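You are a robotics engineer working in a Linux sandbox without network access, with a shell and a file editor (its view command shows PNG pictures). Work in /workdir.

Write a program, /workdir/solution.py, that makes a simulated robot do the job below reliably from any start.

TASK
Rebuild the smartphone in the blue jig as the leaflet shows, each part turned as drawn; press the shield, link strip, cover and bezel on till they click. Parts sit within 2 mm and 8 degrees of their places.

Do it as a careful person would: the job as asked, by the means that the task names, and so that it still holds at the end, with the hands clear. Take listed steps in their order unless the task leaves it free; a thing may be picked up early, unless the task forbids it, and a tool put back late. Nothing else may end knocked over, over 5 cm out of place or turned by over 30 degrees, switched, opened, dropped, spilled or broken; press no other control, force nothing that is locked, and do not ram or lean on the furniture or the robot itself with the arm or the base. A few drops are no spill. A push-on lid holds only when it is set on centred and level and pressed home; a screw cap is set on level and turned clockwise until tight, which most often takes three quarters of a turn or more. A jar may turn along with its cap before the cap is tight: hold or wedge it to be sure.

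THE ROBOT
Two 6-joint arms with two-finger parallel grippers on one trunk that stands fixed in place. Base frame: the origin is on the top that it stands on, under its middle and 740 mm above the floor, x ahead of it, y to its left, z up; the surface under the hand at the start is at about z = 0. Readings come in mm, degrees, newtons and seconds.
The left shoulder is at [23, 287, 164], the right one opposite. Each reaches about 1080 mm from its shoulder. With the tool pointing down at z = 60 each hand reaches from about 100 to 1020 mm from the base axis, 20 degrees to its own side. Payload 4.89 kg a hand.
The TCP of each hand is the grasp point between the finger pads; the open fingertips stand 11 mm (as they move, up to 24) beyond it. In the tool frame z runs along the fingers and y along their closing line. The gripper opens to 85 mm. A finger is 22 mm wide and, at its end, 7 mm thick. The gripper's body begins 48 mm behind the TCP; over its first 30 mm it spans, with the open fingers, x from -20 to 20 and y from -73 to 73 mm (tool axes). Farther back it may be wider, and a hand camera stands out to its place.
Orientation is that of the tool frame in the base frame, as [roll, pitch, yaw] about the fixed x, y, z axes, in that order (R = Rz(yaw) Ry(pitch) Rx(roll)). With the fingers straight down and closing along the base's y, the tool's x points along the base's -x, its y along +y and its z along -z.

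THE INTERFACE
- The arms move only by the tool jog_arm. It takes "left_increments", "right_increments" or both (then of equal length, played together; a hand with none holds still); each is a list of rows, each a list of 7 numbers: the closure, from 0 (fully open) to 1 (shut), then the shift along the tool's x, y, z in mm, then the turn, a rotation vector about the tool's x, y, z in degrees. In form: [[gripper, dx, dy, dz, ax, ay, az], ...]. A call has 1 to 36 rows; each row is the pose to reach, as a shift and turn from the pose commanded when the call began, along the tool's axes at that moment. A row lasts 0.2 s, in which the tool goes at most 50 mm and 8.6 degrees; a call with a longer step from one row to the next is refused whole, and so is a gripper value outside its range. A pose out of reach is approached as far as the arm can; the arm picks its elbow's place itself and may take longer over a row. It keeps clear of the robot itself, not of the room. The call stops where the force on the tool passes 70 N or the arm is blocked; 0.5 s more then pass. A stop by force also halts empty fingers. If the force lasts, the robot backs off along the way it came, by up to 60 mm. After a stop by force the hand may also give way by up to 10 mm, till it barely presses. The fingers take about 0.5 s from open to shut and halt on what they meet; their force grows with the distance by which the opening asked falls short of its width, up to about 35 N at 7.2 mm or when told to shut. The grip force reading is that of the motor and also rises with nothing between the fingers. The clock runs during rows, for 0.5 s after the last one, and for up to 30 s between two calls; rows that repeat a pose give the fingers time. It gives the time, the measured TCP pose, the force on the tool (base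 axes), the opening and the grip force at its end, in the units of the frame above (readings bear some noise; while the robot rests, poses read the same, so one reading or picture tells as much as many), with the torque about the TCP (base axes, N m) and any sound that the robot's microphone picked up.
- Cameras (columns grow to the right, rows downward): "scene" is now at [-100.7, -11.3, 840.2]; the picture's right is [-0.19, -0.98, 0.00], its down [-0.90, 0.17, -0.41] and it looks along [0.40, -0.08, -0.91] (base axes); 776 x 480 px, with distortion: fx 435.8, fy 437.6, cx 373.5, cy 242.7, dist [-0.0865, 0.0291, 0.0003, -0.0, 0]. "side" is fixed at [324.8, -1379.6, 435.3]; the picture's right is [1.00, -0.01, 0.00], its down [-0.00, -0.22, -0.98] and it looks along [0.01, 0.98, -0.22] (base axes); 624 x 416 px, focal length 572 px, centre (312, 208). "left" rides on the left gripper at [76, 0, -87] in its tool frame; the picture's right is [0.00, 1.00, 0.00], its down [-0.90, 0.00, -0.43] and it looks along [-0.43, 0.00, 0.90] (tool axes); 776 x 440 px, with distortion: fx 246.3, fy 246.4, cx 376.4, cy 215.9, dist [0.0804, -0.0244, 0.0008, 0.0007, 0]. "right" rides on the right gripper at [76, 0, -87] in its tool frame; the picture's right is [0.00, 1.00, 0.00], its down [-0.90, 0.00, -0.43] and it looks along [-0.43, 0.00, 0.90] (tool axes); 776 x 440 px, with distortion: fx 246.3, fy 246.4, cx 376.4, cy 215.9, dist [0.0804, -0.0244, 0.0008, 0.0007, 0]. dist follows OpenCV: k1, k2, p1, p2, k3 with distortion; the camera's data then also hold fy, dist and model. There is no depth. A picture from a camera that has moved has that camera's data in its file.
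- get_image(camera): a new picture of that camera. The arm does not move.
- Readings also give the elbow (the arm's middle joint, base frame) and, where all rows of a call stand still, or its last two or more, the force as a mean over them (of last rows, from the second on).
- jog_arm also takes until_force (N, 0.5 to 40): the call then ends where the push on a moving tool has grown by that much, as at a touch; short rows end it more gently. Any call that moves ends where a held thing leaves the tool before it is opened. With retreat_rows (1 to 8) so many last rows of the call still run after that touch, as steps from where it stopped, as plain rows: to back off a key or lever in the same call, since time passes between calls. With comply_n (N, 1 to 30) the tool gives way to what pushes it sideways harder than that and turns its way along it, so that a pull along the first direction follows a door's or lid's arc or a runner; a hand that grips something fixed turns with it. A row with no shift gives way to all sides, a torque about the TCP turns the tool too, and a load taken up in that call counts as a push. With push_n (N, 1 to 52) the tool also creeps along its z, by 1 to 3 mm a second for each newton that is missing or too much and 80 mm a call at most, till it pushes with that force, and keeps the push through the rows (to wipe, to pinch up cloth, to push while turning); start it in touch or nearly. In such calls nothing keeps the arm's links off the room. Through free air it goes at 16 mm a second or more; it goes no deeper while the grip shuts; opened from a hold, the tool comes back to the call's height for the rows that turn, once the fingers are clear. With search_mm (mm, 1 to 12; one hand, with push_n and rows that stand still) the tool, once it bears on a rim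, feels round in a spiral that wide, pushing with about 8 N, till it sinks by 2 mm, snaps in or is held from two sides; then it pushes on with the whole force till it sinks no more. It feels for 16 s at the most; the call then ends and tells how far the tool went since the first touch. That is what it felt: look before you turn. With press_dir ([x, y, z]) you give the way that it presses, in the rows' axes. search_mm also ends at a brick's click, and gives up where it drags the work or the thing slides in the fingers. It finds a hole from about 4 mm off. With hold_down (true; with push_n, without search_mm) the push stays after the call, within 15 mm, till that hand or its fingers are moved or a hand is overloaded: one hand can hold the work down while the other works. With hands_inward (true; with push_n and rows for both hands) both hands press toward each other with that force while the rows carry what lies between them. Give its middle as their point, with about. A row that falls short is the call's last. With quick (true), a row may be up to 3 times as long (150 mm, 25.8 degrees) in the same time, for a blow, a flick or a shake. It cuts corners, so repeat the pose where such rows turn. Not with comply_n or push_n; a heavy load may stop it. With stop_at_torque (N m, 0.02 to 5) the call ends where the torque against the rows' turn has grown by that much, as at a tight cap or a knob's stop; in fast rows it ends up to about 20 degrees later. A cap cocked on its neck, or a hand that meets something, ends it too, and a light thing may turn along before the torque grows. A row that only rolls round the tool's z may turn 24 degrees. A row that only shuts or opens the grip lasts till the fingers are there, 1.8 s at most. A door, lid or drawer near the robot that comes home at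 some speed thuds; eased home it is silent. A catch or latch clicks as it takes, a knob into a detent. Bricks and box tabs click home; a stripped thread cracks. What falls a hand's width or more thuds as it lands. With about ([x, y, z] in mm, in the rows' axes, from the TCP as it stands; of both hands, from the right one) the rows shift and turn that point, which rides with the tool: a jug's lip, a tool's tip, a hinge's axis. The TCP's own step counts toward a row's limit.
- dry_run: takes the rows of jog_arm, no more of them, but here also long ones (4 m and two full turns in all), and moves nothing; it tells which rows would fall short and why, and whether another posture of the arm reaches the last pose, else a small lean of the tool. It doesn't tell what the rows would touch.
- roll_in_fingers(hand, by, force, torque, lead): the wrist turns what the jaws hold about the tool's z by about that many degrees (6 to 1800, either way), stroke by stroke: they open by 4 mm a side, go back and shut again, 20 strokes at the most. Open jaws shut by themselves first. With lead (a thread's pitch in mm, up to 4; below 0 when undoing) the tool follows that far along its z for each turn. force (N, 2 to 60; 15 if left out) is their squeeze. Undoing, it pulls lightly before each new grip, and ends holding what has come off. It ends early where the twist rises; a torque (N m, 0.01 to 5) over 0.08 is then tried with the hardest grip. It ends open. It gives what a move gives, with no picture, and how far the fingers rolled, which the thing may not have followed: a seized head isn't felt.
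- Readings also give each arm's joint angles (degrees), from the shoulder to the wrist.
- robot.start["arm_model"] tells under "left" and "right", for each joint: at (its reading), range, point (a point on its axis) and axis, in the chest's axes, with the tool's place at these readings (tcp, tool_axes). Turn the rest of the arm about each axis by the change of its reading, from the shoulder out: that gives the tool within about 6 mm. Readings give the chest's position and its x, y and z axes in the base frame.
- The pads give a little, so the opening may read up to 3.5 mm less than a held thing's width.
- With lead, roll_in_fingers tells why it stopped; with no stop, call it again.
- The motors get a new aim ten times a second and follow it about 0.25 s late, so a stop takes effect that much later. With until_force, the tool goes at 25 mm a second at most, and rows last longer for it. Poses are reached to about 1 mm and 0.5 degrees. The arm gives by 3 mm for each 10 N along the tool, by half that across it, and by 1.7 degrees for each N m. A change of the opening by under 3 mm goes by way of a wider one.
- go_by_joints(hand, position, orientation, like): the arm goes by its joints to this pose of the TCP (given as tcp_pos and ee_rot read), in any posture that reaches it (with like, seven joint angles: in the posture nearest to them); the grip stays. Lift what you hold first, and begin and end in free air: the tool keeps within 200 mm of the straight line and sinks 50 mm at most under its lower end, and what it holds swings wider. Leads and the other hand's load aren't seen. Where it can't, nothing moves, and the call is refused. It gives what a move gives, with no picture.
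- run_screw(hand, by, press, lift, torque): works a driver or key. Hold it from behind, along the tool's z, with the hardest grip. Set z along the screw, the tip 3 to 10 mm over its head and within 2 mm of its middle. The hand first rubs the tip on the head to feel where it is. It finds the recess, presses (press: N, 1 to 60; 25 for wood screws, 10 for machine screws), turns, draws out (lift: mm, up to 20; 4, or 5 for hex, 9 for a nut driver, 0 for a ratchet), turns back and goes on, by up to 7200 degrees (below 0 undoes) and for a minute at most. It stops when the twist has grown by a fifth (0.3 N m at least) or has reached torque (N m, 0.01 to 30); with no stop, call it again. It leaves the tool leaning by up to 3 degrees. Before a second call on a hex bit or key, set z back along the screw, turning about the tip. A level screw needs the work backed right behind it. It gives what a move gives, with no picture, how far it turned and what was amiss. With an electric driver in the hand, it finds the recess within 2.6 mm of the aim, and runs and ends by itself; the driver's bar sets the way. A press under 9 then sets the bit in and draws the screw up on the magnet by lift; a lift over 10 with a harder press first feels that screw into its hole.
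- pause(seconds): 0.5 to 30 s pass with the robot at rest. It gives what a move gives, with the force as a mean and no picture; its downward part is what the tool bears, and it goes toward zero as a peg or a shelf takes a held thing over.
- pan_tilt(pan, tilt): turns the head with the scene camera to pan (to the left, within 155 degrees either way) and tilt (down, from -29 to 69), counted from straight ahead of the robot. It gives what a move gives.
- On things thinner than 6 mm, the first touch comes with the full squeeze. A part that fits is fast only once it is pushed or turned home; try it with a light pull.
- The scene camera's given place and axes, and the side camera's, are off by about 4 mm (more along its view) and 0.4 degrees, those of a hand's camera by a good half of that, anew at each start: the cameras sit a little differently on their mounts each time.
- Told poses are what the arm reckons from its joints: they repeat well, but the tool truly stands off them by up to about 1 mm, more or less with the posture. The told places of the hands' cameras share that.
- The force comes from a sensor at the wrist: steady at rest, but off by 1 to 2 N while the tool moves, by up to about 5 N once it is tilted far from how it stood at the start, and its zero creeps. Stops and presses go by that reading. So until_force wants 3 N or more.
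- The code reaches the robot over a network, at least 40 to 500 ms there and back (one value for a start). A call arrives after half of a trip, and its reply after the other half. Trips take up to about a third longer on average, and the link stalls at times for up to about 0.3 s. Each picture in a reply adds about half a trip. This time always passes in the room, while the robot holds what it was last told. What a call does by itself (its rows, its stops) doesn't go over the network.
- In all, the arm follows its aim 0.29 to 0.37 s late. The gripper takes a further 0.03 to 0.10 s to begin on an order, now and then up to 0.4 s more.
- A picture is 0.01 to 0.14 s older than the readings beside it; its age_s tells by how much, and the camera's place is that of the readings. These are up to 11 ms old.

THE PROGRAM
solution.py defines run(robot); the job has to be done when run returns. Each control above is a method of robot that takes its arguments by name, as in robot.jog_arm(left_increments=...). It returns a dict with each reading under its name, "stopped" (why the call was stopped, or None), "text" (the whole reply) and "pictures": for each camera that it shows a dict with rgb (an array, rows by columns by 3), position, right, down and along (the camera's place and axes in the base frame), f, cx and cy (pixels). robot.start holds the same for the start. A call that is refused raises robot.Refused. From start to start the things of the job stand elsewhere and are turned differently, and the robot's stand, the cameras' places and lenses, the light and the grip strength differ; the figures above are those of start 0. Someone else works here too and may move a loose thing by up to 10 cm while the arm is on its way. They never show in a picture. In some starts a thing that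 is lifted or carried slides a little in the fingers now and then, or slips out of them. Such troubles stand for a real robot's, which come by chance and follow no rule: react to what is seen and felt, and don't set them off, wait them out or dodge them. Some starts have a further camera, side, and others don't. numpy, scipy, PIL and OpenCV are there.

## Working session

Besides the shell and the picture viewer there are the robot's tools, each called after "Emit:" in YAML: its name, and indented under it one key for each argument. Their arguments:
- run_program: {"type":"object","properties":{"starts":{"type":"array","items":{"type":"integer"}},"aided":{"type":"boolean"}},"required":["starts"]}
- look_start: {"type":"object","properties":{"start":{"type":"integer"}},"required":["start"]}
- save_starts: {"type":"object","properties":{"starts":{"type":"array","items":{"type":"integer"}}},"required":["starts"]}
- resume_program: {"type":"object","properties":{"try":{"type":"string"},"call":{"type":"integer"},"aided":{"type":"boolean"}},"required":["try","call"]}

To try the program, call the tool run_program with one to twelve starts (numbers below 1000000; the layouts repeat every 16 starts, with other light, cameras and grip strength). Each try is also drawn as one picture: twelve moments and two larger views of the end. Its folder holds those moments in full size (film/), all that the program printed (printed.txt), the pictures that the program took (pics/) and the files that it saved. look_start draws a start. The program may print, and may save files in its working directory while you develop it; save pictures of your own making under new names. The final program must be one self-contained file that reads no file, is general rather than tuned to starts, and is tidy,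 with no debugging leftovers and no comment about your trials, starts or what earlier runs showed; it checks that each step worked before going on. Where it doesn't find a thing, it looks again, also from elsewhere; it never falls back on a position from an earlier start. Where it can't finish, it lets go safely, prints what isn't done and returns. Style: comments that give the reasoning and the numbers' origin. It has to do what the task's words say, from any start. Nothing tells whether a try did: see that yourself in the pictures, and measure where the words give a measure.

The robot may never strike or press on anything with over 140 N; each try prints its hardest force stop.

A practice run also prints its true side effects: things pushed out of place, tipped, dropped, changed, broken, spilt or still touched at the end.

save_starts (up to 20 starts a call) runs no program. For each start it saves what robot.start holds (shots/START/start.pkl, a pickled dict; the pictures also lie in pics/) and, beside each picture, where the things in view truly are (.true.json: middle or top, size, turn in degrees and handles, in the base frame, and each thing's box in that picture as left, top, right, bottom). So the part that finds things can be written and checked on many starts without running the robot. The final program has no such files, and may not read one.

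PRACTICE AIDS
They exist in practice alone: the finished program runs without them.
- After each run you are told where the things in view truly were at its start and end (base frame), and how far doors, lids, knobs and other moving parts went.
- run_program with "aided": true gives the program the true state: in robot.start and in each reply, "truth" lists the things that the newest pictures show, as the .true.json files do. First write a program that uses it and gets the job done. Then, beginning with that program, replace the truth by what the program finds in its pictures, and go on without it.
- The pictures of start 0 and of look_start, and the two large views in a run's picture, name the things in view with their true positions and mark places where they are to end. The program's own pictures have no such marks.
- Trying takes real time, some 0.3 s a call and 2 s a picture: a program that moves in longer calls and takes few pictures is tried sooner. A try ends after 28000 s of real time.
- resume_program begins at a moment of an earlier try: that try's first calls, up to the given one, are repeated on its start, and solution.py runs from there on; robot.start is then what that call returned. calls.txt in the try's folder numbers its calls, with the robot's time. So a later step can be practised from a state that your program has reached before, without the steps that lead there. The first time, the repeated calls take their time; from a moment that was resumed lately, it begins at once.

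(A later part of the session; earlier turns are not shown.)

Emit:
run_program:
  starts: [121,122,123,130]
  aided: true

```text
start 121: the program ran to its end; ended at 718 s after 480 calls; force stops 1, the hardest at 71 N; side effects: none; picture: runs/024_start121/film.png
truly, at the start (base frame, mm): large camera middle [391.0, 175.0, 16.0], turned -87.0 degrees; small camera middle [315.0, 176.0, 16.0], turned -91.0 degrees; selfie camera middle [324.0, 120.0, 15.0], turned -86.0 degrees; flash module middle [322.0, 64.0, 15.0], turned -95.0 degrees; earpiece middle [388.0, 63.0, 15.0], turned -90.0 degrees; loudspeaker middle [93.0, -248.0, 15.0], turned -102.0 degrees; headphone socket middle [138.0, -186.0, 15.0], turned -108.0 degrees; flat battery middle [262.0, -195.0, 15.0], turned -101.0 degrees; charging board middle [71.0, -174.0, 15.0], turned -104.0 degrees; logic board middle [390.0, 119.0, 15.0], turned -87.0 degrees; sim tray middle [209.0, 113.0, 14.0], turned -91.0 degrees; steel shield middle [261.0, 65.0, 14.0], turned -91.0 degrees; link strip middle [180.0, -145.0, 14.0], turned -105.0 degrees; back cover middle [203.0, -277.0, 15.0], turned -105.0 degrees; camera bezel middle [233.0, 178.0, 15.0], turned -91.0 degrees; smartphone leaflet middle [565.0, -55.0, 133.0], turned -92.0 degrees
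truly, at the end (base frame, mm): large camera middle [332.0, -11.0, 26.0], turned -90.0 degrees; small camera middle [316.0, -11.0, 26.0], turned -91.0 degrees; selfie camera middle [334.0, -26.0, 25.0], turned -89.0 degrees; flash module middle [321.0, -27.0, 25.0], turned -90.0 degrees; earpiece middle [335.0, -45.0, 25.0], turned -89.0 degrees; loudspeaker middle [234.0, -31.0, 25.0], turned -90.0 degrees; flat battery middle [265.0, -25.0, 25.0], turned -90.0 degrees; charging board middle [220.0, -37.0, 25.0], turned -90.0 degrees; logic board middle [308.0, -40.0, 25.0], turned -90.0 degrees; sim tray middle [298.0, -10.0, 24.0], turned -90.0 degrees; steel shield middle [301.0, -35.0, 27.0], turned -89.0 degrees; link strip middle [258.0, -52.0, 27.0], turned -90.0 degrees; back cover middle [277.0, -30.0, 28.0], turned -90.0 degrees; camera bezel middle [324.0, -17.0, 31.0], turned -90.0 degrees
charging board: the left hand did not get to [-304.  630.  430.]: stopped in row 20 (left hand): the force on the tool passed its limit at 71 N (the readings are from after the stop); the commanded pose is now the measured one
The phone is rebuilt.

start 122: the program crashed; ended at 834 s after 465 calls; force stops 0; side effects: none; picture: runs/024_start122/film.png
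truly, at the start (base frame, mm): large camera middle [336.0, 206.0, 16.0], turned -82.0 degrees; small camera middle [260.0, 201.0, 16.0], turned -86.0 degrees; selfie camera middle [274.0, 146.0, 15.0], turned -81.0 degrees; flash module middle [278.0, 90.0, 15.0], turned -90.0 degrees; earpiece middle [344.0, 95.0, 15.0], turned -85.0 degrees; vibration motor middle [355.0, -225.0, 15.0], turned -95.0 degrees; loudspeaker middle [269.0, -293.0, 15.0], turned -90.0 degrees; headphone socket middle [301.0, -222.0, 15.0], turned -97.0 degrees; flat battery middle [424.0, -207.0, 15.0], turned -90.0 degrees; charging board middle [232.0, -224.0, 15.0], turned -93.0 degrees; logic board middle [340.0, 151.0, 15.0], turned -82.0 degrees; sim tray middle [161.0, 129.0, 14.0], turned -86.0 degrees; steel shield middle [216.0, 86.0, 14.0], turned -86.0 degrees; link strip middle [334.0, -174.0, 14.0], turned -93.0 degrees; back cover middle [382.0, -299.0, 15.0], turned -93.0 degrees; camera bezel middle [178.0, 195.0, 15.0], turned -86.0 degrees
truly, at the end (base frame, mm): large camera middle [382.0, -11.0, 26.0], turned -91.0 degrees; small camera middle [366.0, -11.0, 26.0], turned -91.0 degrees; selfie camera middle [384.0, -26.0, 25.0], turned -89.0 degrees; flash module middle [371.0, -26.0, 25.0], turned -90.0 degrees; earpiece middle [385.0, -45.0, 25.0], turned -90.0 degrees; vibration motor middle [285.0, -9.0, 25.0], turned -84.0 degrees; loudspeaker middle [284.0, -31.0, 25.0], turned -90.0 degrees; headphone socket middle [271.0, -9.0, 25.0], turned -90.0 degrees; flat battery middle [354.0, -92.0, 5.0], turned -91.0 degrees; charging board middle [270.0, -37.0, 25.0], turned -90.0 degrees; logic board middle [358.0, -40.0, 25.0], turned -90.0 degrees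; sim tray middle [161.0, 129.0, 14.0], turned -86.0 degrees; steel shield middle [216.0, 86.0, 14.0], turned -86.0 degrees; link strip middle [334.0, -174.0, 14.0], turned -93.0 degrees; back cover middle [382.0, -299.0, 15.0], turned -93.0 degrees; camera bezel middle [178.0, 195.0, 15.0], turned -86.0 degrees
battery: the left hand did not get to [315. -24.  54.]: stopped in row 8 (left hand): the held thing left the tool; the commanded pose is now the measured one
battery: the left hand did not get to [-304.  630.  430.]: None
battery: the left hand did not get to [-304.  630.  430.]: None
battery: the left hand did not get to [-304.  630.  430.]: None
Stopped: it could not be fitted. Not fitted: battery, steel shield, link strip, back cover, camera bezel, SIM tray
Traceback (most recent call last):
  File "solution.py", line 971, in run
    job.hand.park()
    ~~~~~~~~~~~~~^^
  File "solution.py", line 395, in park
    self.go(down(*(self.axis + 420 * np.array([np.cos(bearing), np.sin(bearing)])), 430, 150 * out), 430)
    ~~~~~~~^^^^^^^^^^^^^^^^^^^^^^^^^^^^^^^^^^^^^^^^^^^^^^^^^^^^^^^^^^^^^^^^^^^^^^^^^^^^^^^^^^^^^^^^^^^^^^
  File "solution.py", line 331, in go
    raise Trouble(f"the {self.side} hand did not get to {T[:3, 3].round()}: {stopped}")
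<run_path>.Trouble: the left hand did not get to [-304.  630.  430.]: None

start 123: the program ran to its end; ended at 300 s after 173 calls; force stops 3, the hardest at 87 N; side effects: pr leaflet was pushed out of place; picture: runs/024_start123/film.png
truly, at the start (base frame, mm): large camera middle [353.0, 223.0, 16.0], turned -93.0 degrees; small camera middle [278.0, 233.0, 16.0], turned -97.0 degrees; selfie camera middle [280.0, 176.0, 15.0], turned -93.0 degrees; flash module middle [273.0, 121.0, 15.0], turned -102.0 degrees; earpiece middle [339.0, 112.0, 15.0], turned -96.0 degrees; vibration motor middle [255.0, -203.0, 15.0], turned -92.0 degrees; loudspeaker middle [171.0, -273.0, 15.0], turned -88.0 degrees; headphone socket middle [201.0, -201.0, 15.0], turned -94.0 degrees; flat battery middle [323.0, -182.0, 15.0], turned -87.0 degrees; charging board middle [132.0, -206.0, 15.0], turned -91.0 degrees; logic board middle [346.0, 168.0, 15.0], turned -93.0 degrees; sim tray middle [166.0, 182.0, 14.0], turned -97.0 degrees; steel shield middle [212.0, 129.0, 14.0], turned -97.0 degrees; link strip middle [232.0, -152.0, 14.0], turned -91.0 degrees; back cover middle [285.0, -275.0, 15.0], turned -91.0 degrees; camera bezel middle [196.0, 243.0, 15.0], turned -97.0 degrees
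truly, at the end (base frame, mm): large camera middle [353.0, 223.0, 16.0], turned -93.0 degrees; small camera middle [316.0, -9.0, 28.0], turned -87.0 degrees; selfie camera middle [280.0, 176.0, 15.0], turned -93.0 degrees; earpiece middle [339.0, 112.0, 15.0], turned -96.0 degrees; vibration motor middle [255.0, -203.0, 15.0], turned -92.0 degrees; loudspeaker middle [171.0, -273.0, 15.0], turned -88.0 degrees; headphone socket middle [201.0, -201.0, 15.0], turned -94.0 degrees; flat battery middle [323.0, -182.0, 15.0], turned -87.0 degrees; charging board middle [220.0, -37.0, 25.0], turned -90.0 degrees; logic board middle [309.0, -40.0, 25.0], turned -89.0 degrees; sim tray middle [166.0, 182.0, 14.0], turned -97.0 degrees; steel shield middle [212.0, 129.0, 14.0], turned -97.0 degrees; link strip middle [232.0, -152.0, 14.0], turned -91.0 degrees; back cover middle [285.0, -275.0, 15.0], turned -91.0 degrees; camera bezel middle [196.0, 243.0, 15.0], turned -97.0 degrees
small camera: the left hand did not get to [317. -11.  56.]: stopped in row 11 (left hand): the held thing left the tool; the commanded pose is now the measured one
small camera: the right hand did not get to [466. 207.  71.]: stopped in row 9 (right hand): the force on the tool passed its limit at 87 N (the readings are from after the stop); the commanded pose is now the measured one
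small camera: the right hand did not get to [278. 298.  71.]: stopped in row 3 (right hand): the force on the tool passed its limit at 79 N (the readings are from after the stop); the commanded pose is now the measured one
small camera: the right hand did not get to [278. 298.  71.]: stopped in row 4 (right hand): the force on the tool passed its limit at 78 N (the readings are from after the stop); the commanded pose is now the measured one
Stopped: it could not be fitted. Not fitted: small camera, large camera, earpiece, selfie camera, flash, headphone socket, vibration motor, loudspeaker, battery, steel shield, link strip, back cover, camera bezel, SIM tray

start 130: the program ran to its end; ended at 839 s after 443 calls; force stops 1, the hardest at 71 N; side effects: none; picture: runs/024_start130/film.png
truly, at the start (base frame, mm): large camera middle [287.0, 188.0, 16.0], turned -86.0 degrees; small camera middle [211.0, 188.0, 16.0], turned -90.0 degrees; selfie camera middle [221.0, 132.0, 15.0], turned -85.0 degrees; flash module middle [221.0, 76.0, 15.0], turned -94.0 degrees; earpiece middle [287.0, 76.0, 15.0], turned -89.0 degrees; loudspeaker middle [144.0, -293.0, 15.0], turned -74.0 degrees; headphone socket middle [155.0, -217.0, 15.0], turned -80.0 degrees; flat battery middle [269.0, -169.0, 15.0], turned -74.0 degrees; charging board middle [90.0, -238.0, 15.0], turned -77.0 degrees; logic board middle [287.0, 132.0, 15.0], turned -86.0 degrees; sim tray middle [107.0, 123.0, 14.0], turned -90.0 degrees; steel shield middle [159.0, 76.0, 14.0], turned -90.0 degrees; link strip middle [174.0, -162.0, 14.0], turned -77.0 degrees; back cover middle [255.0, -268.0, 15.0], turned -77.0 degrees; camera bezel middle [129.0, 188.0, 15.0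], turned -90.0 degrees; yellow phone middle [459.0, 345.0, 31.0], turned -90.0 degrees
truly, at the end (base frame, mm): large camera middle [332.0, -10.0, 26.0], turned -90.0 degrees; small camera middle [316.0, -11.0, 26.0], turned -90.0 degrees; selfie camera middle [334.0, -26.0, 25.0], turned -89.0 degrees; flash module middle [322.0, -26.0, 25.0], turned -90.0 degrees; earpiece middle [334.0, -46.0, 25.0], turned -90.0 degrees; loudspeaker middle [234.0, -31.0, 25.0], turned -90.0 degrees; headphone socket middle [220.0, -9.0, 25.0], turned -90.0 degrees; flat battery middle [265.0, -25.0, 25.0], turned -90.0 degrees; charging board middle [220.0, -37.0, 25.0], turned -90.0 degrees; logic board middle [308.0, -40.0, 25.0], turned -90.0 degrees; sim tray middle [107.0, 123.0, 14.0], turned -90.0 degrees; steel shield middle [301.0, -35.0, 27.0], turned -90.0 degrees; link strip middle [171.0, -149.0, 6.0], turned 102.0 degrees; back cover middle [255.0, -268.0, 15.0], turned -77.0 degrees; camera bezel middle [129.0, 188.0, 15.0], turned -90.0 degrees
charging board: the left hand did not get to [-304.  630.  430.]: stopped in row 21 (left hand): the force on the tool passed its limit at 71 N (the readings are from after the stop); the commanded pose is now the measured one
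link strip: it is not in the fingers
link strip: it is not in the fingers
link strip: it is not in the fingers
link strip: it is not in the fingers
Stopped: it could not be fitted. Not fitted: link strip, back cover, camera bezel, SIM tray
```

```bash
cd /workdir; cut -c1-210 runs/024_start121/log.txt
```

```text
23 scene 0.83 [268.1 -27.8  23.    0.    0.  -88.3]
38 jig 0.78 [276.7  -33.66  23.    -0.    -0.   -91.58]
69 scatter 0.23
69 mount [76.97, 1.723, -83.267, -20.236, -19.982, 88.306] frame [276.968, -30.118, 23.0, -0.0, -0.0, -90.025]
99 jig 0.78 [272.57 -29.53  23.    -0.    -0.   -91.58]
129 scatter 0.21
129 mount [73.68, 0.513, -84.682, -20.132, -20.178, 87.93] frame [276.4, -29.888, 22.9, -0.0, -0.0, -90.006]
158 ===== charging board cpu 17.24
158 guess charging board [  99.02 -246.65  -42.35]
166    STOPPED stopped in row 20 (left hand): the force on the tool passed its limit at 71 N (the readings are from after the stop); the commanded pose is now the measured one [647.7 -59.8 272.6] 78.0
166 TROUBLE the left hand did not get to [-304.  630.  430.]: stopped in row 20 (left hand): the force on the tool passed its limit at 71 N (the readings are from after the stop); the commanded pose is now the 
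170 guess charging board [  99.02 -246.65  -42.35]
176  spot 0.49 [  98.89 -247.89   17.2   -44.08]
176  NOT THERE it is not to be seen there
176 guess charging board [236.02 170.64   0.  ]
181  spot 0.4 [234.78 171.61  17.2    0.  ]
181  NOT THERE it is not to be seen there
181 guess charging board [  72.25 -174.21 -105.88]
186  spot 0.72 [  69.91 -174.35   17.2  -102.86]
190  spot 0.69 [  69.78 -173.38   17.2  -102.86]
190 charging board at [  69.79 -174.03   13.53 -103.89] rough 11.29 0.31 ([71.0, -174.0, 15.0], -104.0, 'tilt', 0)
195  grip 12.5 [-0.2 -0.1  0. ] off [-0.51 -0.93  0.44]
198  in hand [ 0.11 -1.75] [-0.05 -0.14] 12.5 ([221.0, -36.0, 36.0], -89.0, 'tilt', 3) [220.5  -35.82  32.4  -89.9 ]
208  release at [ 0.3   0.97  5.84 -4.2  -1.51  0.15] [-0.4  0.   0.2]
216  lies [ 0.07  1.17  0.62 10.73 -0.3   0.84] rise [-0.69  1.54 -0.43  1.81] ([221.0, -36.0, 26.0], -89.0, 'tilt', 9)
227  NUDGED [11.25 -0.    0.  ] [-0.21 -2.45 -0.  ] from [ 18.   -55.45   4.19] to [ 18.1  -57.56   2.98] [2.2 0.2 7.2]
234  frame moved [ 0.27 -0.51 -0.01]
234  lies [ 0.35 -0.52 -0.13  2.29 -0.2   0.26] rise [-0.45  0.03 -0.3   0.18] ([219.0, -37.0, 25.0], -90.0, 'tilt', 0)
234 ===== logic board cpu 24.25
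234 guess logic board [388.49 118.14 -86.4 ]
240  spot 0.84 [389.84 117.73  17.2  -90.  ]
242  spot 0.75 [389.43 119.08  17.2  -80.  ]
242 logic board at [389.32 118.34  13.91 -87.16] rough 10.29 0.46 ([390.0, 119.0, 15.0], -87.0, 'tilt', 0)
247  grip 35.5 [-0.1  0.3  0. ] off [-0.47  0.43 -0.01]
250  in hand [ 0.3  -0.44] [0.   0.02] 35.5 ([308.0, -40.0, 34.0], -90.0, 'tilt', 1) [307.73 -39.91  31.99 -89.8 ]
251  release at [-0.01 -0.12  3.69  0.1  -0.1   0.22] [-0.4 -0.2  0. ]
260  lies [-0.15  0.53  0.34  0.65  0.27  0.54] rise [0.21 0.62 0.05 0.46] ([309.0, -40.0, 25.0], -90.0, 'tilt', 0)
260 ===== small camera cpu 25.72
260 guess small camera [314.4  175.31 -90.  ]
265  spot 0.82 [314.61 176.22  19.1    0.  ]
269  spot 0.73 [313.42 176.43  19.1   80.  ]
269 small camera at [314.34 176.29  13.75 -91.66] rough 11.17 0.02 ([315.0, 176.0, 16.0], -91.0, 'tilt', 0)
274  grip 13.2 [-0.5 -0.3 -0.1] off [-0.19 -0.22  0.05]
277  in hand [ 0.05 -0.8 ] [0.3  0.01] 13.2 ([315.0, -10.0, 35.0], -89.0, 'tilt', 1) [314.81 -10.5   32.6  -90.1 ]
281  release at [ 0.08 -0.06  3.56  0.8  -0.7   0.01] [-0.3 -0.2 -0.2]
288  lies [-0.09 -0.42  0.36  1.52  1.23 -1.67] rise [0.33 0.67 0.04 0.38] ([316.0, -11.0, 26.0], -91.0, 'tilt', 0)
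288 ===== large camera cpu 26.62
288 guess large camera [391.2  174.11 -90.  ]
293  spot 0.83 [389.62 174.75  19.1    0.  ]
297  spot 0.8 [389.51 174.64  19.1   10.  ]
297 large camera at [390.08 174.54  13.61 -86.63] rough 13.25 0.12 ([391.0, 175.0, 16.0], -87.0, 'tilt', 0)
302  grip 15.1 [-0.5  0.   0.5] off [ 0.06 -0.04  0.27]
305  in hand [ 0.1  -0.86] [0.01 0.65] 15.1 ([332.0, -10.0, 34.0], -90.0, 'tilt', 1) [331.22 -10.49  31.6  -89.8 ]
309  release at [-0.03  0.06  2.71  0.4  -1.6  -0.09] [-0.4 -0.4  0.2]
316  lies [-0.41 -0.11  0.55  1.47 -0.02 -0.63] rise [0.36 0.74 0.36 0.74] ([332.0, -11.0, 26.0], -90.0, 'tilt', 0)
316 ===== earpiece cpu 27.52
316 guess earpiece [387.6   62.51 -90.  ]
322  spot 0.86 [388.08  62.29  17.8   90.  ]
324  spot 0.83 [387.85  62.76  17.8   90.  ]
324 earpiece at [387.78  62.48  13.59 -90.15] rough 12.41 0.23 ([388.0, 63.0, 15.0], -90.0, 'tilt', 0)
329  grip 10.1 [-0.2 -0.2  0.1] off [-0.17  0.32  0.11]
331  in hand [ 0.21 -0.68] [-0.01  0.01] 10.1 ([335.0, -45.0, 34.0], -89.0, 'tilt', 2) [333.96 -45.12  31.8  -89.9 ]
333  release at [-0.01  0.07  3.35 -0.1   0.1   0.12] [-0.3  0.1  0. ]
342  lies [-0.31  0.35  0.    1.84 -0.06  0.96] rise [-0.17  0.14 -0.14  0.17] ([335.0, -45.0, 25.0], -89.0, 'tilt', 0)
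342 ===== selfie camera cpu 28.99
342 guess selfie camera [322.8  120.11 -90.  ]
346  spot 0.89 [323.02 119.63  17.5    0.  ]
348  spot 0.78 [323.24 119.86  17.5    0.  ]
348 selfie camera at [323.11 120.03  13.77 -86.49] rough 12.96 0.23 ([324.0, 120.0, 15.0], -86.0, 'tilt', 0)
354  grip 10.8 [-0.2 -0.2  0.4] off [-0.2  -0.19  0.22]
356  in hand [ 0.28 -1.81] [ 0.01 -0.04] 10.8 ([334.0, -26.0, 34.0], -90.0, 'tilt', 1) [333.1 -26.   31.4 -90. ]
359  release at [-0.02 -0.06  2.91 -0.5   0.1   0.02] [0.1 0.  0.4]
368  lies [-0.02 -0.26  0.17  1.94  0.43  0.75] rise [ 0.02  0.4  -0.06  0.32] ([334.0, -26.0, 25.0], -89.0, 'tilt', 0)
368 ===== flash cpu 29.77
368 guess flash [321.6   63.71 -90.  ]
373  spot 0.93 [321.82  63.93  17.65   0.  ]
375  spot 0.92 [322.04  64.16  17.65   0.  ]
375 flash at [322.03  63.94  13.37 -95.01] rough 12.95 0.22 ([322.0, 64.0, 15.0], -95.0, 'tilt', 0)
380  grip 11.3 [-0.1  0.2  0.4] off [ 0.13 -0.2   0.12]
382  in hand [-0.35 -1.77] [0.28 0.09] 11.3 ([321.0, -26.0, 34.0], -89.0, 'tilt', 3) [319.71 -25.76  32.09 -90.1 ]
386  release at [ 0.11 -0.19  3.28  1.5  -0.5  -0.07] [ 0.1 -0.1  0.3]
395  lies [ 0.45 -0.06  0.29  1.21  0.74 -0.08] rise [0.25 0.48 0.11 0.34] ([321.0, -26.0, 25.0], -90.0, 'tilt', 0)
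395 ===== headphone socket cpu 30.57
395 guess headphone socket [ 135.6  -185.89 -100.  ]
399  spot 0.9 [ 136.71 -185.48   17.9  -108.  ]
401  spot 0.87 [ 137.12 -185.06   17.9  -108.  ]
401 headphone socket at [ 136.78 -185.53   13.74 -107.9 ] rough 13.9 0.53 ([138.0, -186.0, 15.0], -108.0, 'tilt', 0)
406  grip 11.3 [-0.2 -0.3  0.4] off [-0.35 -0.36 -0.18]
409  in hand [ 0.07 -1.06] [0.05 0.03] 11.3 ([221.0, -9.0, 34.0], -90.0, 'tilt', 0) [219.5   -8.61  31.7  -90.  ]
414  release at [-0.1  -0.03  3.15 -0.3  -0.8   0.02] [-0.3 -0.2  0.2]
421  lies [-0.3   0.02  0.21 -0.95  0.19  0.78] rise [0.33 0.13 0.3  0.09] ([220.0, -9.0, 25.0], -89.0, 'tilt', 0)
421 ===== vibration motor cpu 32.4
421 guess vibration motor [ 188.4  -199.09 -108.  ]
424  spot 0.86 [ 188.76 -199.42   17.55    0.  ]
426  spot 0.78 [ 189.13 -199.06   17.55    0.  ]
426 vibration motor at [ 189.23 -199.17   13.25 -108.  ] rough 13.88 0.46 ([190.0, -199.0, 15.0], -106.0, 'tilt', 0)
430  grip 11.3 [ 0.5 -0.1  0. ] off [-0.25 -0.39 -0.38]
433  in hand [ 0.35 -1.27] [-0.08  0.12] 11.3 ([234.0, -9.0, 35.0], -88.0, 'tilt', 4) [233.25  -8.62  32.1  -90.1 ]
438  release at [ 0.09 -0.05  3.36  0.7   1.1  -0.17] [-0.5 -0.2  0.1]
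445  lies [ 0.03  0.13 -0.22  3.65  0.36  1.14] rise [-0.54  0.15 -0.6   0.09] ([234.0, -9.0, 25.0], -87.0, 'tilt', 0)
445 ===== loudspeaker cpu 32.87
445 guess loudspeaker [  91.43 -247.81 -101.25]
449  spot 0.89 [  91.79 -248.37   18.     81.82]
453    MOVED parts rest [302.0, 120.0, 7.0] -91.0 -> [162.0, -214.0, 8.0] -105.0 0
453  spot 0.85 [  92.16 -248.01   18.     81.82]
453 loudspeaker at [  91.83 -248.03   13.4  -101.61] rough 12.54 0.24 ([93.0, -248.0, 15.0], -102.0, 'tilt', 0)
458  grip 11.5 [ 0.4 -0.1  0.3] off [-0.14 -0.35 -0.47]
462  in hand [ 0.1  -0.17] [0.09 0.04] 11.5 ([234.0, -31.0, 34.0], -90.0, 'tilt', 1) [232.9 -31.   32.2 -90.1]
465  release at [-0.07 -0.03  3.35  1.1   0.4  -0.08] [-0.3  0.  -0.3]
474  lies [-0.22 -0.15 -0.18  0.66  0.06  0.34] rise [-0.23 -0.1  -0.26 -0.13] ([234.0, -31.0, 25.0], -90.0, 'tilt', 0)
474 ===== battery cpu 34.77
474 guess battery [ 259.49 -195.93 -100.8 ]
477  spot 0.82 [ 259.91 -195.51   17.9  -100.  ]
479  spot 0.72 [ 260.33 -195.09   17.9  -100.  ]
479 battery at [ 260.58 -195.04   13.8  -100.91] rough 14.21 0.49 ([262.0, -195.0, 15.0], -101.0, 'tilt', 0)
484  grip 42.7 [-0.2 -0.2  0.6] off [-0.26 -0.52  0.18]
487  in hand [ 0.1  -0.72] [0.02 0.09] 42.7 ([265.0, -25.0, 33.0], -90.0, 'tilt', 2) [264.7  -24.62  31.1  -90.3 ]
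490  release at [-0.02  0.1   2.9  -0.8   0.8   0.21] [-0.2 -0.4 -0.1]
497  lies [-0.22  0.02 -0.29  0.24  0.28  0.19] rise [-0.28 -0.08 -0.49 -0.29] ([265.0, -25.0, 25.0], -90.0, 'tilt', 0)
497 ===== steel shield cpu 36.12
497 guess steel shield [258.2   66.04 -96.92]
501  spot 0.7 [258.96  64.81  15.75  90.  ]
503  spot 0.73 [259.72  64.58  15.75  90.  ]
503 steel shield at [260.02  65.16  13.18 -91.01] rough 14.99 0.24 ([261.0, 65.0, 14.0], -91.0, 'tilt', 0)
508  grip 22.1 [-0.5 -0.2  0.1] off [-0.28 -0.01  0.19]
511  in hand [ 0.04 -0.67] [0.01 0.1 ] 22.1 ([301.0, -34.0, 34.0], -90.0, 'tilt', 1) [300.46 -34.34  32.5  -90.  ]
515  release at [-0.13  0.08  1.81  0.6  -0.7   0.02] [-0.3  0.1  0.3]
522  lies [-0.72  0.02  1.52  0.39 -1.02  0.7 ] rise [1.26 1.38 1.66 1.78] ([302.0, -34.0, 28.0], -89.0, 'tilt', 0)
531    HEARD heard: snap 530.7 [ 0.  -0.2  1.2]
531  touch 0.0 ['snap']
533 ===== link strip cpu 37.97
533 guess link strip [ 178.95 -143.93 -105.52]
538  spot 0.93 [ 179.97 -145.48   15.5    74.63]
540  spot 0.9 [ 178.42 -144.46   15.5    74.63]
540 link strip at [ 178.88 -144.74   13.27 -104.64] rough 8.72 0.62 ([180.0, -145.0, 14.0], -105.0, 'tilt', 0)
545  grip 7.9 [-0.2 -0.3  0.2] off [ 0.28 -0.18 -0.06]
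548  in hand [ 0.12 -0.75] [ 0.32 -0.04] 7.9 ([258.0, -51.0, 35.0], -90.0, 'tilt', 6) [256.92 -51.16  34.1  -89.9 ]
552  release at [-0.04  0.01  3.4  -0.2  -0.9   0.12] [ 0.  -0.1  0. ]
560  lies [-0.39  0.05  1.24  0.21 -0.    0.31] rise [1.09 1.39 1.09 1.39] ([258.0, -51.0, 28.0], -90.0, 'tilt', 0)
566    HEARD heard: snap 566.0 [ 0.2 -0.5  0.8]
566  touch 0.1 ['snap']
568 ===== back cover cpu 40.52
568 guess back cover [ 200.04 -274.57  -99.31]
571  spot 0.76 [ 202.7  -276.34   17.2  -105.37]
573  spot 0.81 [ 200.93 -278.11   17.2  -105.37]
573 back cover at [ 202.5  -276.85   13.63 -104.8 ] rough 10.23 2.31 ([203.0, -277.0, 15.0], -105.0, 'tilt', 0)
578  grip 60.0 [ 0.1 -0.3  0.4] off [ 0.3   0.04 -0.01]
581  in hand [-0.25  2.25] [-0.5   1.23] 60.0 ([276.0, -30.0, 35.0], -90.0, 'tilt', 2) [275.93 -30.53  32.7  -89.9 ]
581    SLID
584  release at [0.05 0.01 1.92 0.3  1.1  0.12] [-0.1 -0.1  0. ]
589    MOVED parts rest [162.0, -214.0, 8.0] -105.0 -> [302.0, 120.0, 7.0] -91.0 0
592  lies [-0.73  0.24  1.44  0.31 -0.21  0.27] rise [0.97 1.69 1.19 1.91] ([277.0, -30.0, 29.0], -90.0, 'tilt', 0)
600    HEARD heard: snap 600.0 [-0.1  0.2 -0.1]
600  touch -0.1 ['snap']
602 ===== camera bezel cpu 41.96
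602 guess camera bezel [235.54 177.59 -90.  ]
607  spot 0.89 [232.8  177.95  17.45 -92.57]
609  spot 0.79 [233.16 178.32  17.45 -92.57]
609 camera bezel at [232.27 177.92  13.95 -91.15] rough 14.13 0.39 ([233.0, 178.0, 15.0], -91.0, 'tilt', 0)
614  grip 29.5 [-0.3 -0.2  0. ] off [ 0.06 -0.33  0.07]
617  in hand [ 0.01 -1.05] [-0.    0.02] 29.5 ([324.0, -18.0, 38.0], -90.0, 'tilt', 3) [323.14 -17.86  35.5  -89.9 ]
621  release at [-0.1   0.06  1.5  -0.2  -0.9   0.12] [-0.4  0.1 -0.1]
628  lies [-0.36 -0.07  1.47  0.57  0.4   0.24] rise [1.41 1.74 1.21 1.53] ([324.0, -17.0, 32.0], -90.0, 'tilt', 0)
636    HEARD heard: snap 636.4 [-0.2  0.3  0.6]
636  touch -0.1 ['snap']
638 ===== SIM tray cpu 43.4
638 guess SIM tray [210.5  113.61 -96.92]
642  spot 0.9 [208.8  113.79  15.7  -87.57]
645  spot 0.89 [208.98 113.96  15.7  -87.57]
645 SIM tray at [209.08 113.43  13.5  -91.27] rough 13.11 0.19 ([209.0, 113.0, 14.0], -91.0, 'tilt', 0)
650  grip 16.3 [-0.7 -0.1  0.1] off [0.12 0.3  0.23]
652  in hand [ 0.26 -1.06] [ 0.01 -0.04] 16.3 ([298.0, 15.0, 27.0], -89.0, 'tilt', 1) [297.31  15.86  25.83 -90.2 ]
660  nose 0 0 [-30.31  22.    -0.47] [ 0.3  0.9 -1. ]
669  nose 0 -0.6 [-29.87  22.33  -0.83] [ 0.   0.9 -0.6]
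682  nose 0 0.6 [-19.36  22.14   0.87] [ 0.3  0.7 -0.9]
693  pushed [-31.23  22.29  -2.48] [-0.4  0.9 -0.2]
701  cap 10.0 [-0.82 -0.08]
```

View /workdir/runs/024_start123/film.png

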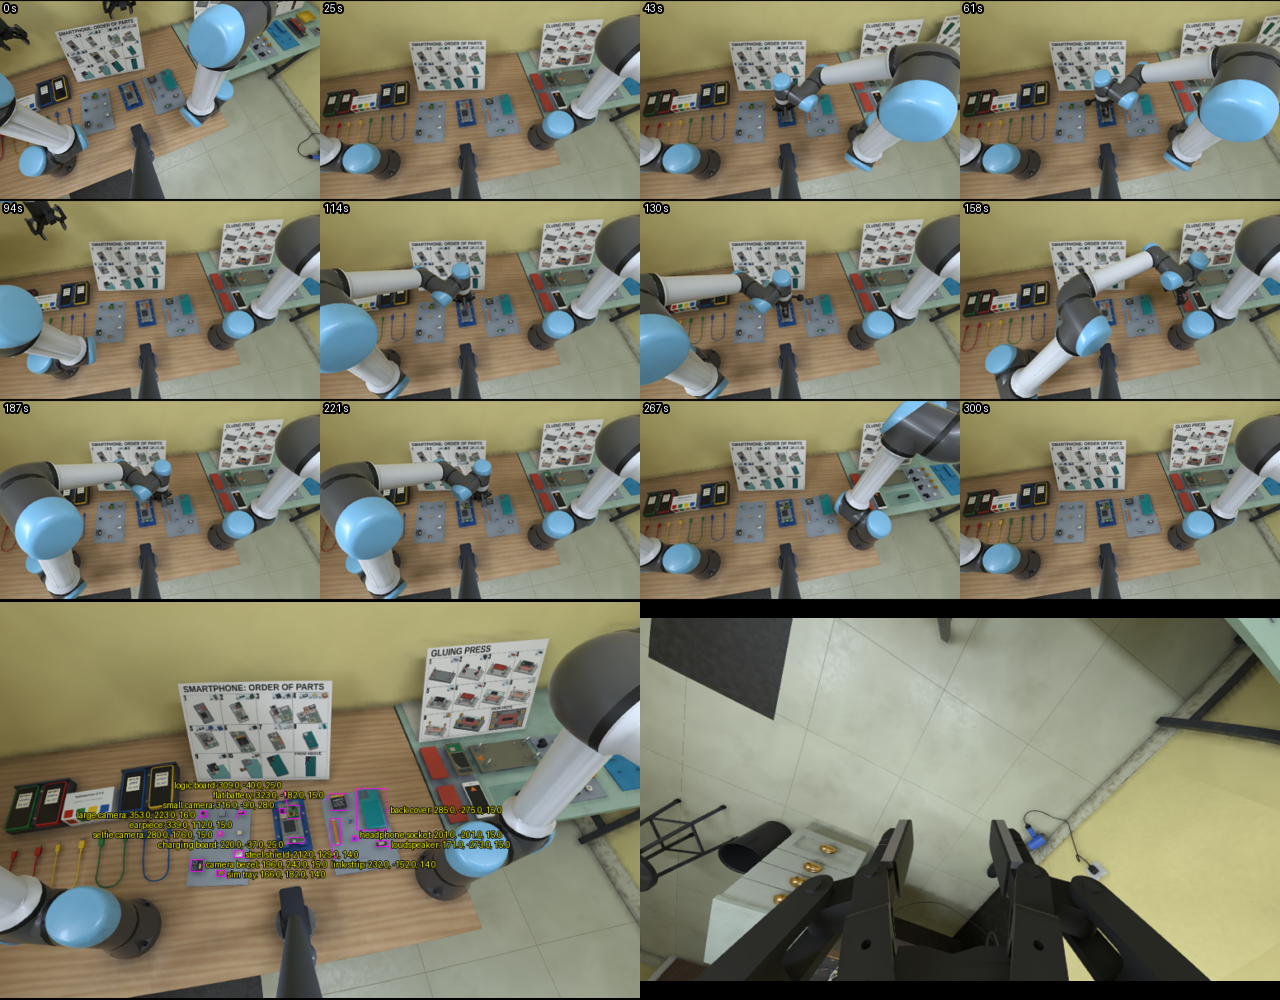

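```bash
cd /workdir; for s in 122 123 130; do echo "#### $s"; grep -E "in hand|STOPPED|MOVED|NUDGED|NOT THERE|SLID|TOUCHED|DRIFT|lies|=====" runs/024_start$s/log.txt | grep -v "parts rest" | cut -c1-170 | awk '/=====/{printf "\n%s %s %s: ", $1,$3,$4; next} {sub(/^[0-9]+ +/,""); printf "%s\n      ", $0}' | grep -v '^ *$'; done; sed -n '/===== link strip/,$p' runs/024_start130/log.txt | cut -c1-170
```

```text
#### 122
187 charging board: in hand [-0.05 -1.52] [-0.03 -0.02] 12.3 ([270.0, -36.0, 35.0], -90.0, 'tilt', 4) [269.94 -36.01  33.   -90.2 ]
      lies [ 0.16 -0.2  -0.21  2.93 -0.23  0.27] rise [-0.6   0.01 -0.44  0.18] ([270.0, -37.0, 25.0], -90.0, 'tilt', 0)
224 logic board: in hand [0.07 0.1 ] [-0.01  1.44] 35.5 ([359.0, -40.0, 32.0], -90.0, 'tilt', 2) [359.08 -40.13  32.31 -90.2 ]
      SLID
      lies [ 0.04 -0.08  0.38  0.08  0.5   0.24] rise [0.5  0.55 0.2  0.25] ([359.0, -40.0, 25.0], -90.0, 'tilt', 0)
260 small camera: in hand [-0.02 -1.25] [ 0.17 -0.09] 13.1 ([366.0, -11.0, 35.0], -90.0, 'tilt', 2) [366.01 -10.7   32.   -90.1 ]
      lies [ 0.41  0.32  0.03  3.97 -1.71 -2.05] rise [-0.62  0.28 -0.25  0.66] ([366.0, -11.0, 26.0], -91.0, 'tilt', 0)
290 large camera: in hand [-0.13 -0.78] [-0.04  0.46] 14.8 ([383.0, -11.0, 35.0], -90.0, 'tilt', 1) [382.48 -10.86  32.4  -90.2 ]
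      lies [ 0.57  0.2   0.33  1.48 -0.16 -0.87] rise [0.12 0.5  0.16 0.54] ([382.0, -11.0, 26.0], -91.0, 'tilt', 0)
326 earpiece cpu: in hand [0.09 0.6 ] [-0.01 -0.01] 10.1 ([384.0, -44.0, 33.0], -90.0, 'tilt', 0) [384.26 -44.49  31.6  -90.1 ]
      lies [-0.13 -0.6   0.35  3.09  0.42  0.77] rise [0.15 0.68 0.02 0.54] ([384.0, -45.0, 25.0], -90.0, 'tilt', 0)
363 selfie camera: in hand [ 0.2  -1.33] [-0.02  0.09] 10.8 ([384.0, -26.0, 35.0], -90.0, 'tilt', 1) [384.22 -26.04  31.9  -90.1 ]
      lies [ 0.06 -0.75  0.28  0.96  1.52  1.28] rise [0.33 0.52 0.04 0.23] ([384.0, -26.0, 25.0], -89.0, 'tilt', 0)
397 flash cpu: in hand [-1.33 -2.08] [1.07 0.39] 10.8 ([371.0, -26.0, 34.0], -90.0, 'tilt', 1) [371.36 -25.78  31.9  -90.2 ]
      lies [ 0.77 -0.11  0.3   2.14 -1.3  -0.81] rise [-0.03  0.38  0.22  0.63] ([372.0, -26.0, 25.0], -90.0, 'tilt', 0)
430 headphone socket: in hand [-0.1  -0.78] [-0.01 -0.06] 10.8 ([271.0, -8.0, 34.0], -90.0, 'tilt', 1) [270.57  -7.96  30.9  -90.2 ]
      lies [-0.23 -0.14  0.05 -0.76 -0.24 -0.07] rise [ 0.11 -0.06  0.15 -0.01] ([271.0, -9.0, 25.0], -90.0, 'tilt', 0)
464 vibration motor: in hand [ 0.18 -1.29] [-0.15  0.16] 10.8 ([285.0, -8.0, 35.0], -85.0, 'tilt', 2) [284.36  -8.32  32.1  -90.  ]
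      lies [ 0.11  0.09 -0.2   0.97 -0.86  0.03] rise [-0.38 -0.19 -0.21 -0.03] ([285.0, -9.0, 25.0], -84.0, 'tilt', 0)
499 loudspeaker cpu: in hand [-0.08 -0.35] [ 0.07 -0.24] 11.6 ([284.0, -31.0, 33.0], -90.0, 'tilt', 1) [284.04 -30.18  31.2  -90.1 ]
      lies [-0.12 -0.5  -0.12  0.62 -0.12  0.03] rise [-0.22 -0.09 -0.15 -0.03] ([284.0, -31.0, 25.0], -90.0, 'tilt', 0)
536 battery cpu: STOPPED stopped in row 8 (left hand): the held thing left the tool; the commanded pose is now the measured one [344.2 -71.4  58. ] 40.5
      NOT THERE it is not to be seen there
      NOT THERE what lies there looks more like the camera bezel
      NOT THERE what lies there looks more like the camera bezel
      NOT THERE what lies there looks more like the camera bezel
      NOT THERE it is not to be seen there
      DRIFT [-0.34 -0.22 -3.86]
      NOT THERE what lies there looks more like the camera bezel
      NOT THERE it is not to be seen there
      DRIFT [-0.14 -0.72 -2.56]
      NOT THERE what lies there looks more like the camera bezel
      NOT THERE it is not to be seen there
#### 123
DRIFT [-1.71 -2.39  3.2 ]
158 charging board: in hand [ 0.09 -1.56] [0.01 0.36] 12.4 ([220.0, -37.0, 35.0], -90.0, 'tilt', 1) [219.96 -36.36  32.6  -89.7 ]
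      lies [ 0.36 -0.28 -0.03  2.28 -0.35 -0.24] rise [-0.39  0.09 -0.14  0.33] ([220.0, -37.0, 25.0], -90.0, 'tilt', 0)
186 logic board: in hand [ 0.3  -0.56] [0.03 0.03] 36.1 ([309.0, -39.0, 34.0], -90.0, 'tilt', 1) [308.56 -39.31  31.99 -90.  ]
      lies [ 0.15  0.03  0.44 -0.2   0.14  0.49] rise [0.54 0.42 0.46 0.33] ([309.0, -40.0, 25.0], -89.0, 'tilt', 0)
221 small camera: STOPPED stopped in row 11 (left hand): the held thing left the tool; the commanded pose is now the measured one [316.5  -9.9  57.4] 10.8
      NOT THERE it is not to be seen there
      STOPPED stopped in row 9 (right hand): the force on the tool passed its limit at 87 N (the readings are from after the stop); the commanded pose is now the measure
      STOPPED stopped in row 3 (right hand): the force on the tool passed its limit at 79 N (the readings are from after the stop); the commanded pose is now the measure
      STOPPED stopped in row 4 (right hand): the force on the tool passed its limit at 78 N (the readings are from after the stop); the commanded pose is now the measure
#### 130
DRIFT [ 1.06 -0.06  1.5 ]
190 charging board: STOPPED stopped in row 21 (left hand): the force on the tool passed its limit at 71 N (the readings are from after the stop); the commanded pose is now the measure
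      in hand [ 0.05 -1.85] [-0.09  0.05] 12.2 ([220.0, -37.0, 34.0], -90.0, 'tilt', 0) [220.64 -36.31  32.2  -89.8 ]
      lies [ 0.27 -0.24  0.2   2.8  -0.57  0.17] rise [-0.3   0.29  0.1   0.69] ([220.0, -37.0, 25.0], -90.0, 'tilt', 0)
243 logic board: in hand [ 0.37 -0.97] [0.01 0.  ] 35.7 ([309.0, -39.0, 34.0], -90.0, 'tilt', 2) [308.85 -39.08  32.   -89.8 ]
      lies [-0.33  0.37  0.38  0.31  0.35  0.53] rise [0.38 0.58 0.18 0.37] ([309.0, -39.0, 25.0], -90.0, 'tilt', 0)
280 small camera: in hand [-0.01 -0.38] [ 0.33 -1.96] 13.3 ([317.0, -10.0, 35.0], -90.0, 'tilt', 3) [316.32  -9.86  31.7  -89.9 ]
      SLID
      lies [-0.2  -0.47  0.22  1.01 -0.77 -0.4 ] rise [0.02 0.25 0.19 0.42] ([316.0, -10.0, 26.0], -90.0, 'tilt', 0)
315 large camera: in hand [ 0.12 -0.87] [-0.01  0.37] 14.7 ([332.0, -10.0, 35.0], -90.0, 'tilt', 1) [332.31  -9.81  31.9  -89.7 ]
      lies [-0.32  0.57  0.38  2.55 -0.79 -1.8 ] rise [-0.05  0.61  0.14  0.8 ] ([333.0, -10.0, 26.0], -90.0, 'tilt', 0)
374 earpiece cpu: in hand [ 0.16 -0.87] [-0.04  0.01] 10.1 ([335.0, -44.0, 34.0], -90.0, 'tilt', 3) [335.36 -44.08  31.5  -89.8 ]
      lies [ 0.32 -0.28  0.43  2.31  0.22  0.23] rise [0.27 0.66 0.19 0.58] ([334.0, -45.0, 25.0], -90.0, 'tilt', 0)
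411 selfie camera: in hand [ 0.37 -2.13] [-0.03 -0.09] 11.2 ([335.0, -25.0, 34.0], -91.0, 'tilt', 4) [334.86 -24.95  31.5  -90.1 ]
      lies [ 0.52  0.01  0.37  4.07 -1.44  0.68] rise [-0.17  0.61  0.11  0.89] ([334.0, -26.0, 25.0], -89.0, 'tilt', 0)
447 flash cpu: in hand [-1.25 -1.87] [1.18 0.31] 10.8 ([322.0, -25.0, 35.0], -90.0, 'tilt', 1) [321.68 -24.55  32.2  -89.9 ]
      lies [-0.5  -0.01  0.7   1.6  -0.24  0.03] rise [0.52 0.83 0.56 0.87] ([321.0, -25.0, 25.0], -90.0, 'tilt', 0)
506 headphone socket: in hand [ 0.11 -1.09] [ 0.04 -0.02] 11.2 ([221.0, -8.0, 35.0], -91.0, 'tilt', 1) [220.51  -7.3   31.9  -90.  ]
      lies [-0.68 -0.18  1.23  0.38  9.07 -0.66] rise [2.01 2.08 0.27 0.34] ([221.0, -8.0, 27.0], -91.0, 'tilt', 21)
      NUDGED [-0.  -0.2  0. ] [ 1.55  0.14 -0.  ] from [-22.1  -57.27   4.48] to [-19.39 -56.43   3.98] [1.2 4.1 4.9]
      lies [ 0.5  -0.77  0.07 -0.6  -0.25 -0.23] rise [ 0.11 -0.02  0.16  0.03] ([220.0, -9.0, 25.0], -90.0, 'tilt', 0)
574 vibration motor: in hand [ 0.03 -0.36] [-0.02  0.04] 10.8 ([235.0, -9.0, 34.0], -87.0, 'tilt', 0) [234.8  -8.5  32.1 -89.9]
      lies [-0.02 -0.52 -0.29  2.38 -1.26  0.25] rise [-0.63 -0.19 -0.4   0.05] ([234.0, -9.0, 25.0], -86.0, 'tilt', 0)
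613 loudspeaker cpu: in hand [ 0.2  -0.43] [ 0.06 -0.1 ] 11.5 ([235.0, -31.0, 33.0], -90.0, 'tilt', 0) [235.1  -31.07  31.1  -89.8 ]
      lies [ 0.32 -0.25 -0.22  0.46 -0.35 -0.02] rise [-0.36 -0.27 -0.18 -0.09] ([234.0, -31.0, 25.0], -90.0, 'tilt', 0)
652 battery cpu: in hand [ 0.1  -0.45] [-0.04  0.03] 42.7 ([265.0, -25.0, 34.0], -90.0, 'tilt', 0) [265.4  -24.56  31.6  -90.  ]
      lies [-0.19 -0.2   0.32  0.11  0.11 -0.09] rise [0.32 0.41 0.23 0.32] ([265.0, -25.0, 25.0], -90.0, 'tilt', 0)
685 steel shield: in hand [ 0.16 -0.41] [0.   0.09] 22.0 ([301.0, -35.0, 34.0], -90.0, 'tilt', 1) [301.81 -34.7   32.6  -89.9 ]
      lies [ 0.1  -0.34  1.12  0.5  -1.09 -0.44] rise [0.83 0.99 1.25 1.41] ([302.0, -35.0, 28.0], -90.0, 'tilt', 0)
731 link strip: DRIFT [ 0.23 -0.26  2.1 ]
      TOUCHED 9.1
      DRIFT [ 0.33 -0.39  2.71]
      TOUCHED 9.71
      DRIFT [ 0.3  -0.41  1.84]
      TOUCHED 8.94
731 ===== link strip cpu 37.51
731 guess link strip [ 174.14 -161.99  -74.48]
738  spot 0.89 [ 173.88 -160.97   15.5   100.98]
741  spot 0.88 [ 174.9  -161.24   15.5   100.98]
741 link strip at [ 173.68 -161.55   13.89  -77.31] rough 15.92 0.4 ([174.0, -162.0, 14.0], -77.0, 'tilt', 0)
748 TROUBLE it is not in the fingers
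753 guess link strip [ 174.14 -161.99  -74.48]
758  spot 0.9 [ 171.31 -149.42   15.5   100.98]
761    MOVED parts rest [199.0, 132.0, 7.0] -90.0 -> [189.0, -232.0, 8.0] -77.0 0
761  spot 0.85 [ 167.19 -149.68   15.5   100.98]
761 link strip at [ 171.27 -148.94    5.04  -77.71] rough 2.38 0.48 ([171.0, -149.0, 6.0], 102.0, 'tilt', 180)
764    DRIFT [ 0.23 -0.26  2.1 ]
767    TOUCHED 9.1
770 TROUBLE it is not in the fingers
775 guess link strip [ 174.14 -161.99  -74.48]
779  spot 0.9 [ 172.59 -149.42   15.5   100.98]
782  spot 0.85 [ 168.48 -149.68   15.5   100.98]
782 link strip at [ 171.57 -149.01    4.43  -77.63] rough 2.14 0.52 ([171.0, -149.0, 6.0], 102.0, 'tilt', 180)
785    DRIFT [ 0.33 -0.39  2.71]
788    TOUCHED 9.71
792 TROUBLE it is not in the fingers
796 guess link strip [ 174.14 -161.99  -74.48]
800  spot 0.89 [ 172.59 -149.42   15.5   100.98]
804  spot 0.84 [ 168.48 -149.68   15.5   100.98]
804 link strip at [ 171.5  -149.09    5.11  -77.69] rough 2.0 0.5 ([171.0, -149.0, 6.0], 102.0, 'tilt', 180)
807    DRIFT [ 0.3  -0.41  1.84]
810    TOUCHED 8.94
813 TROUBLE it is not in the fingers
```

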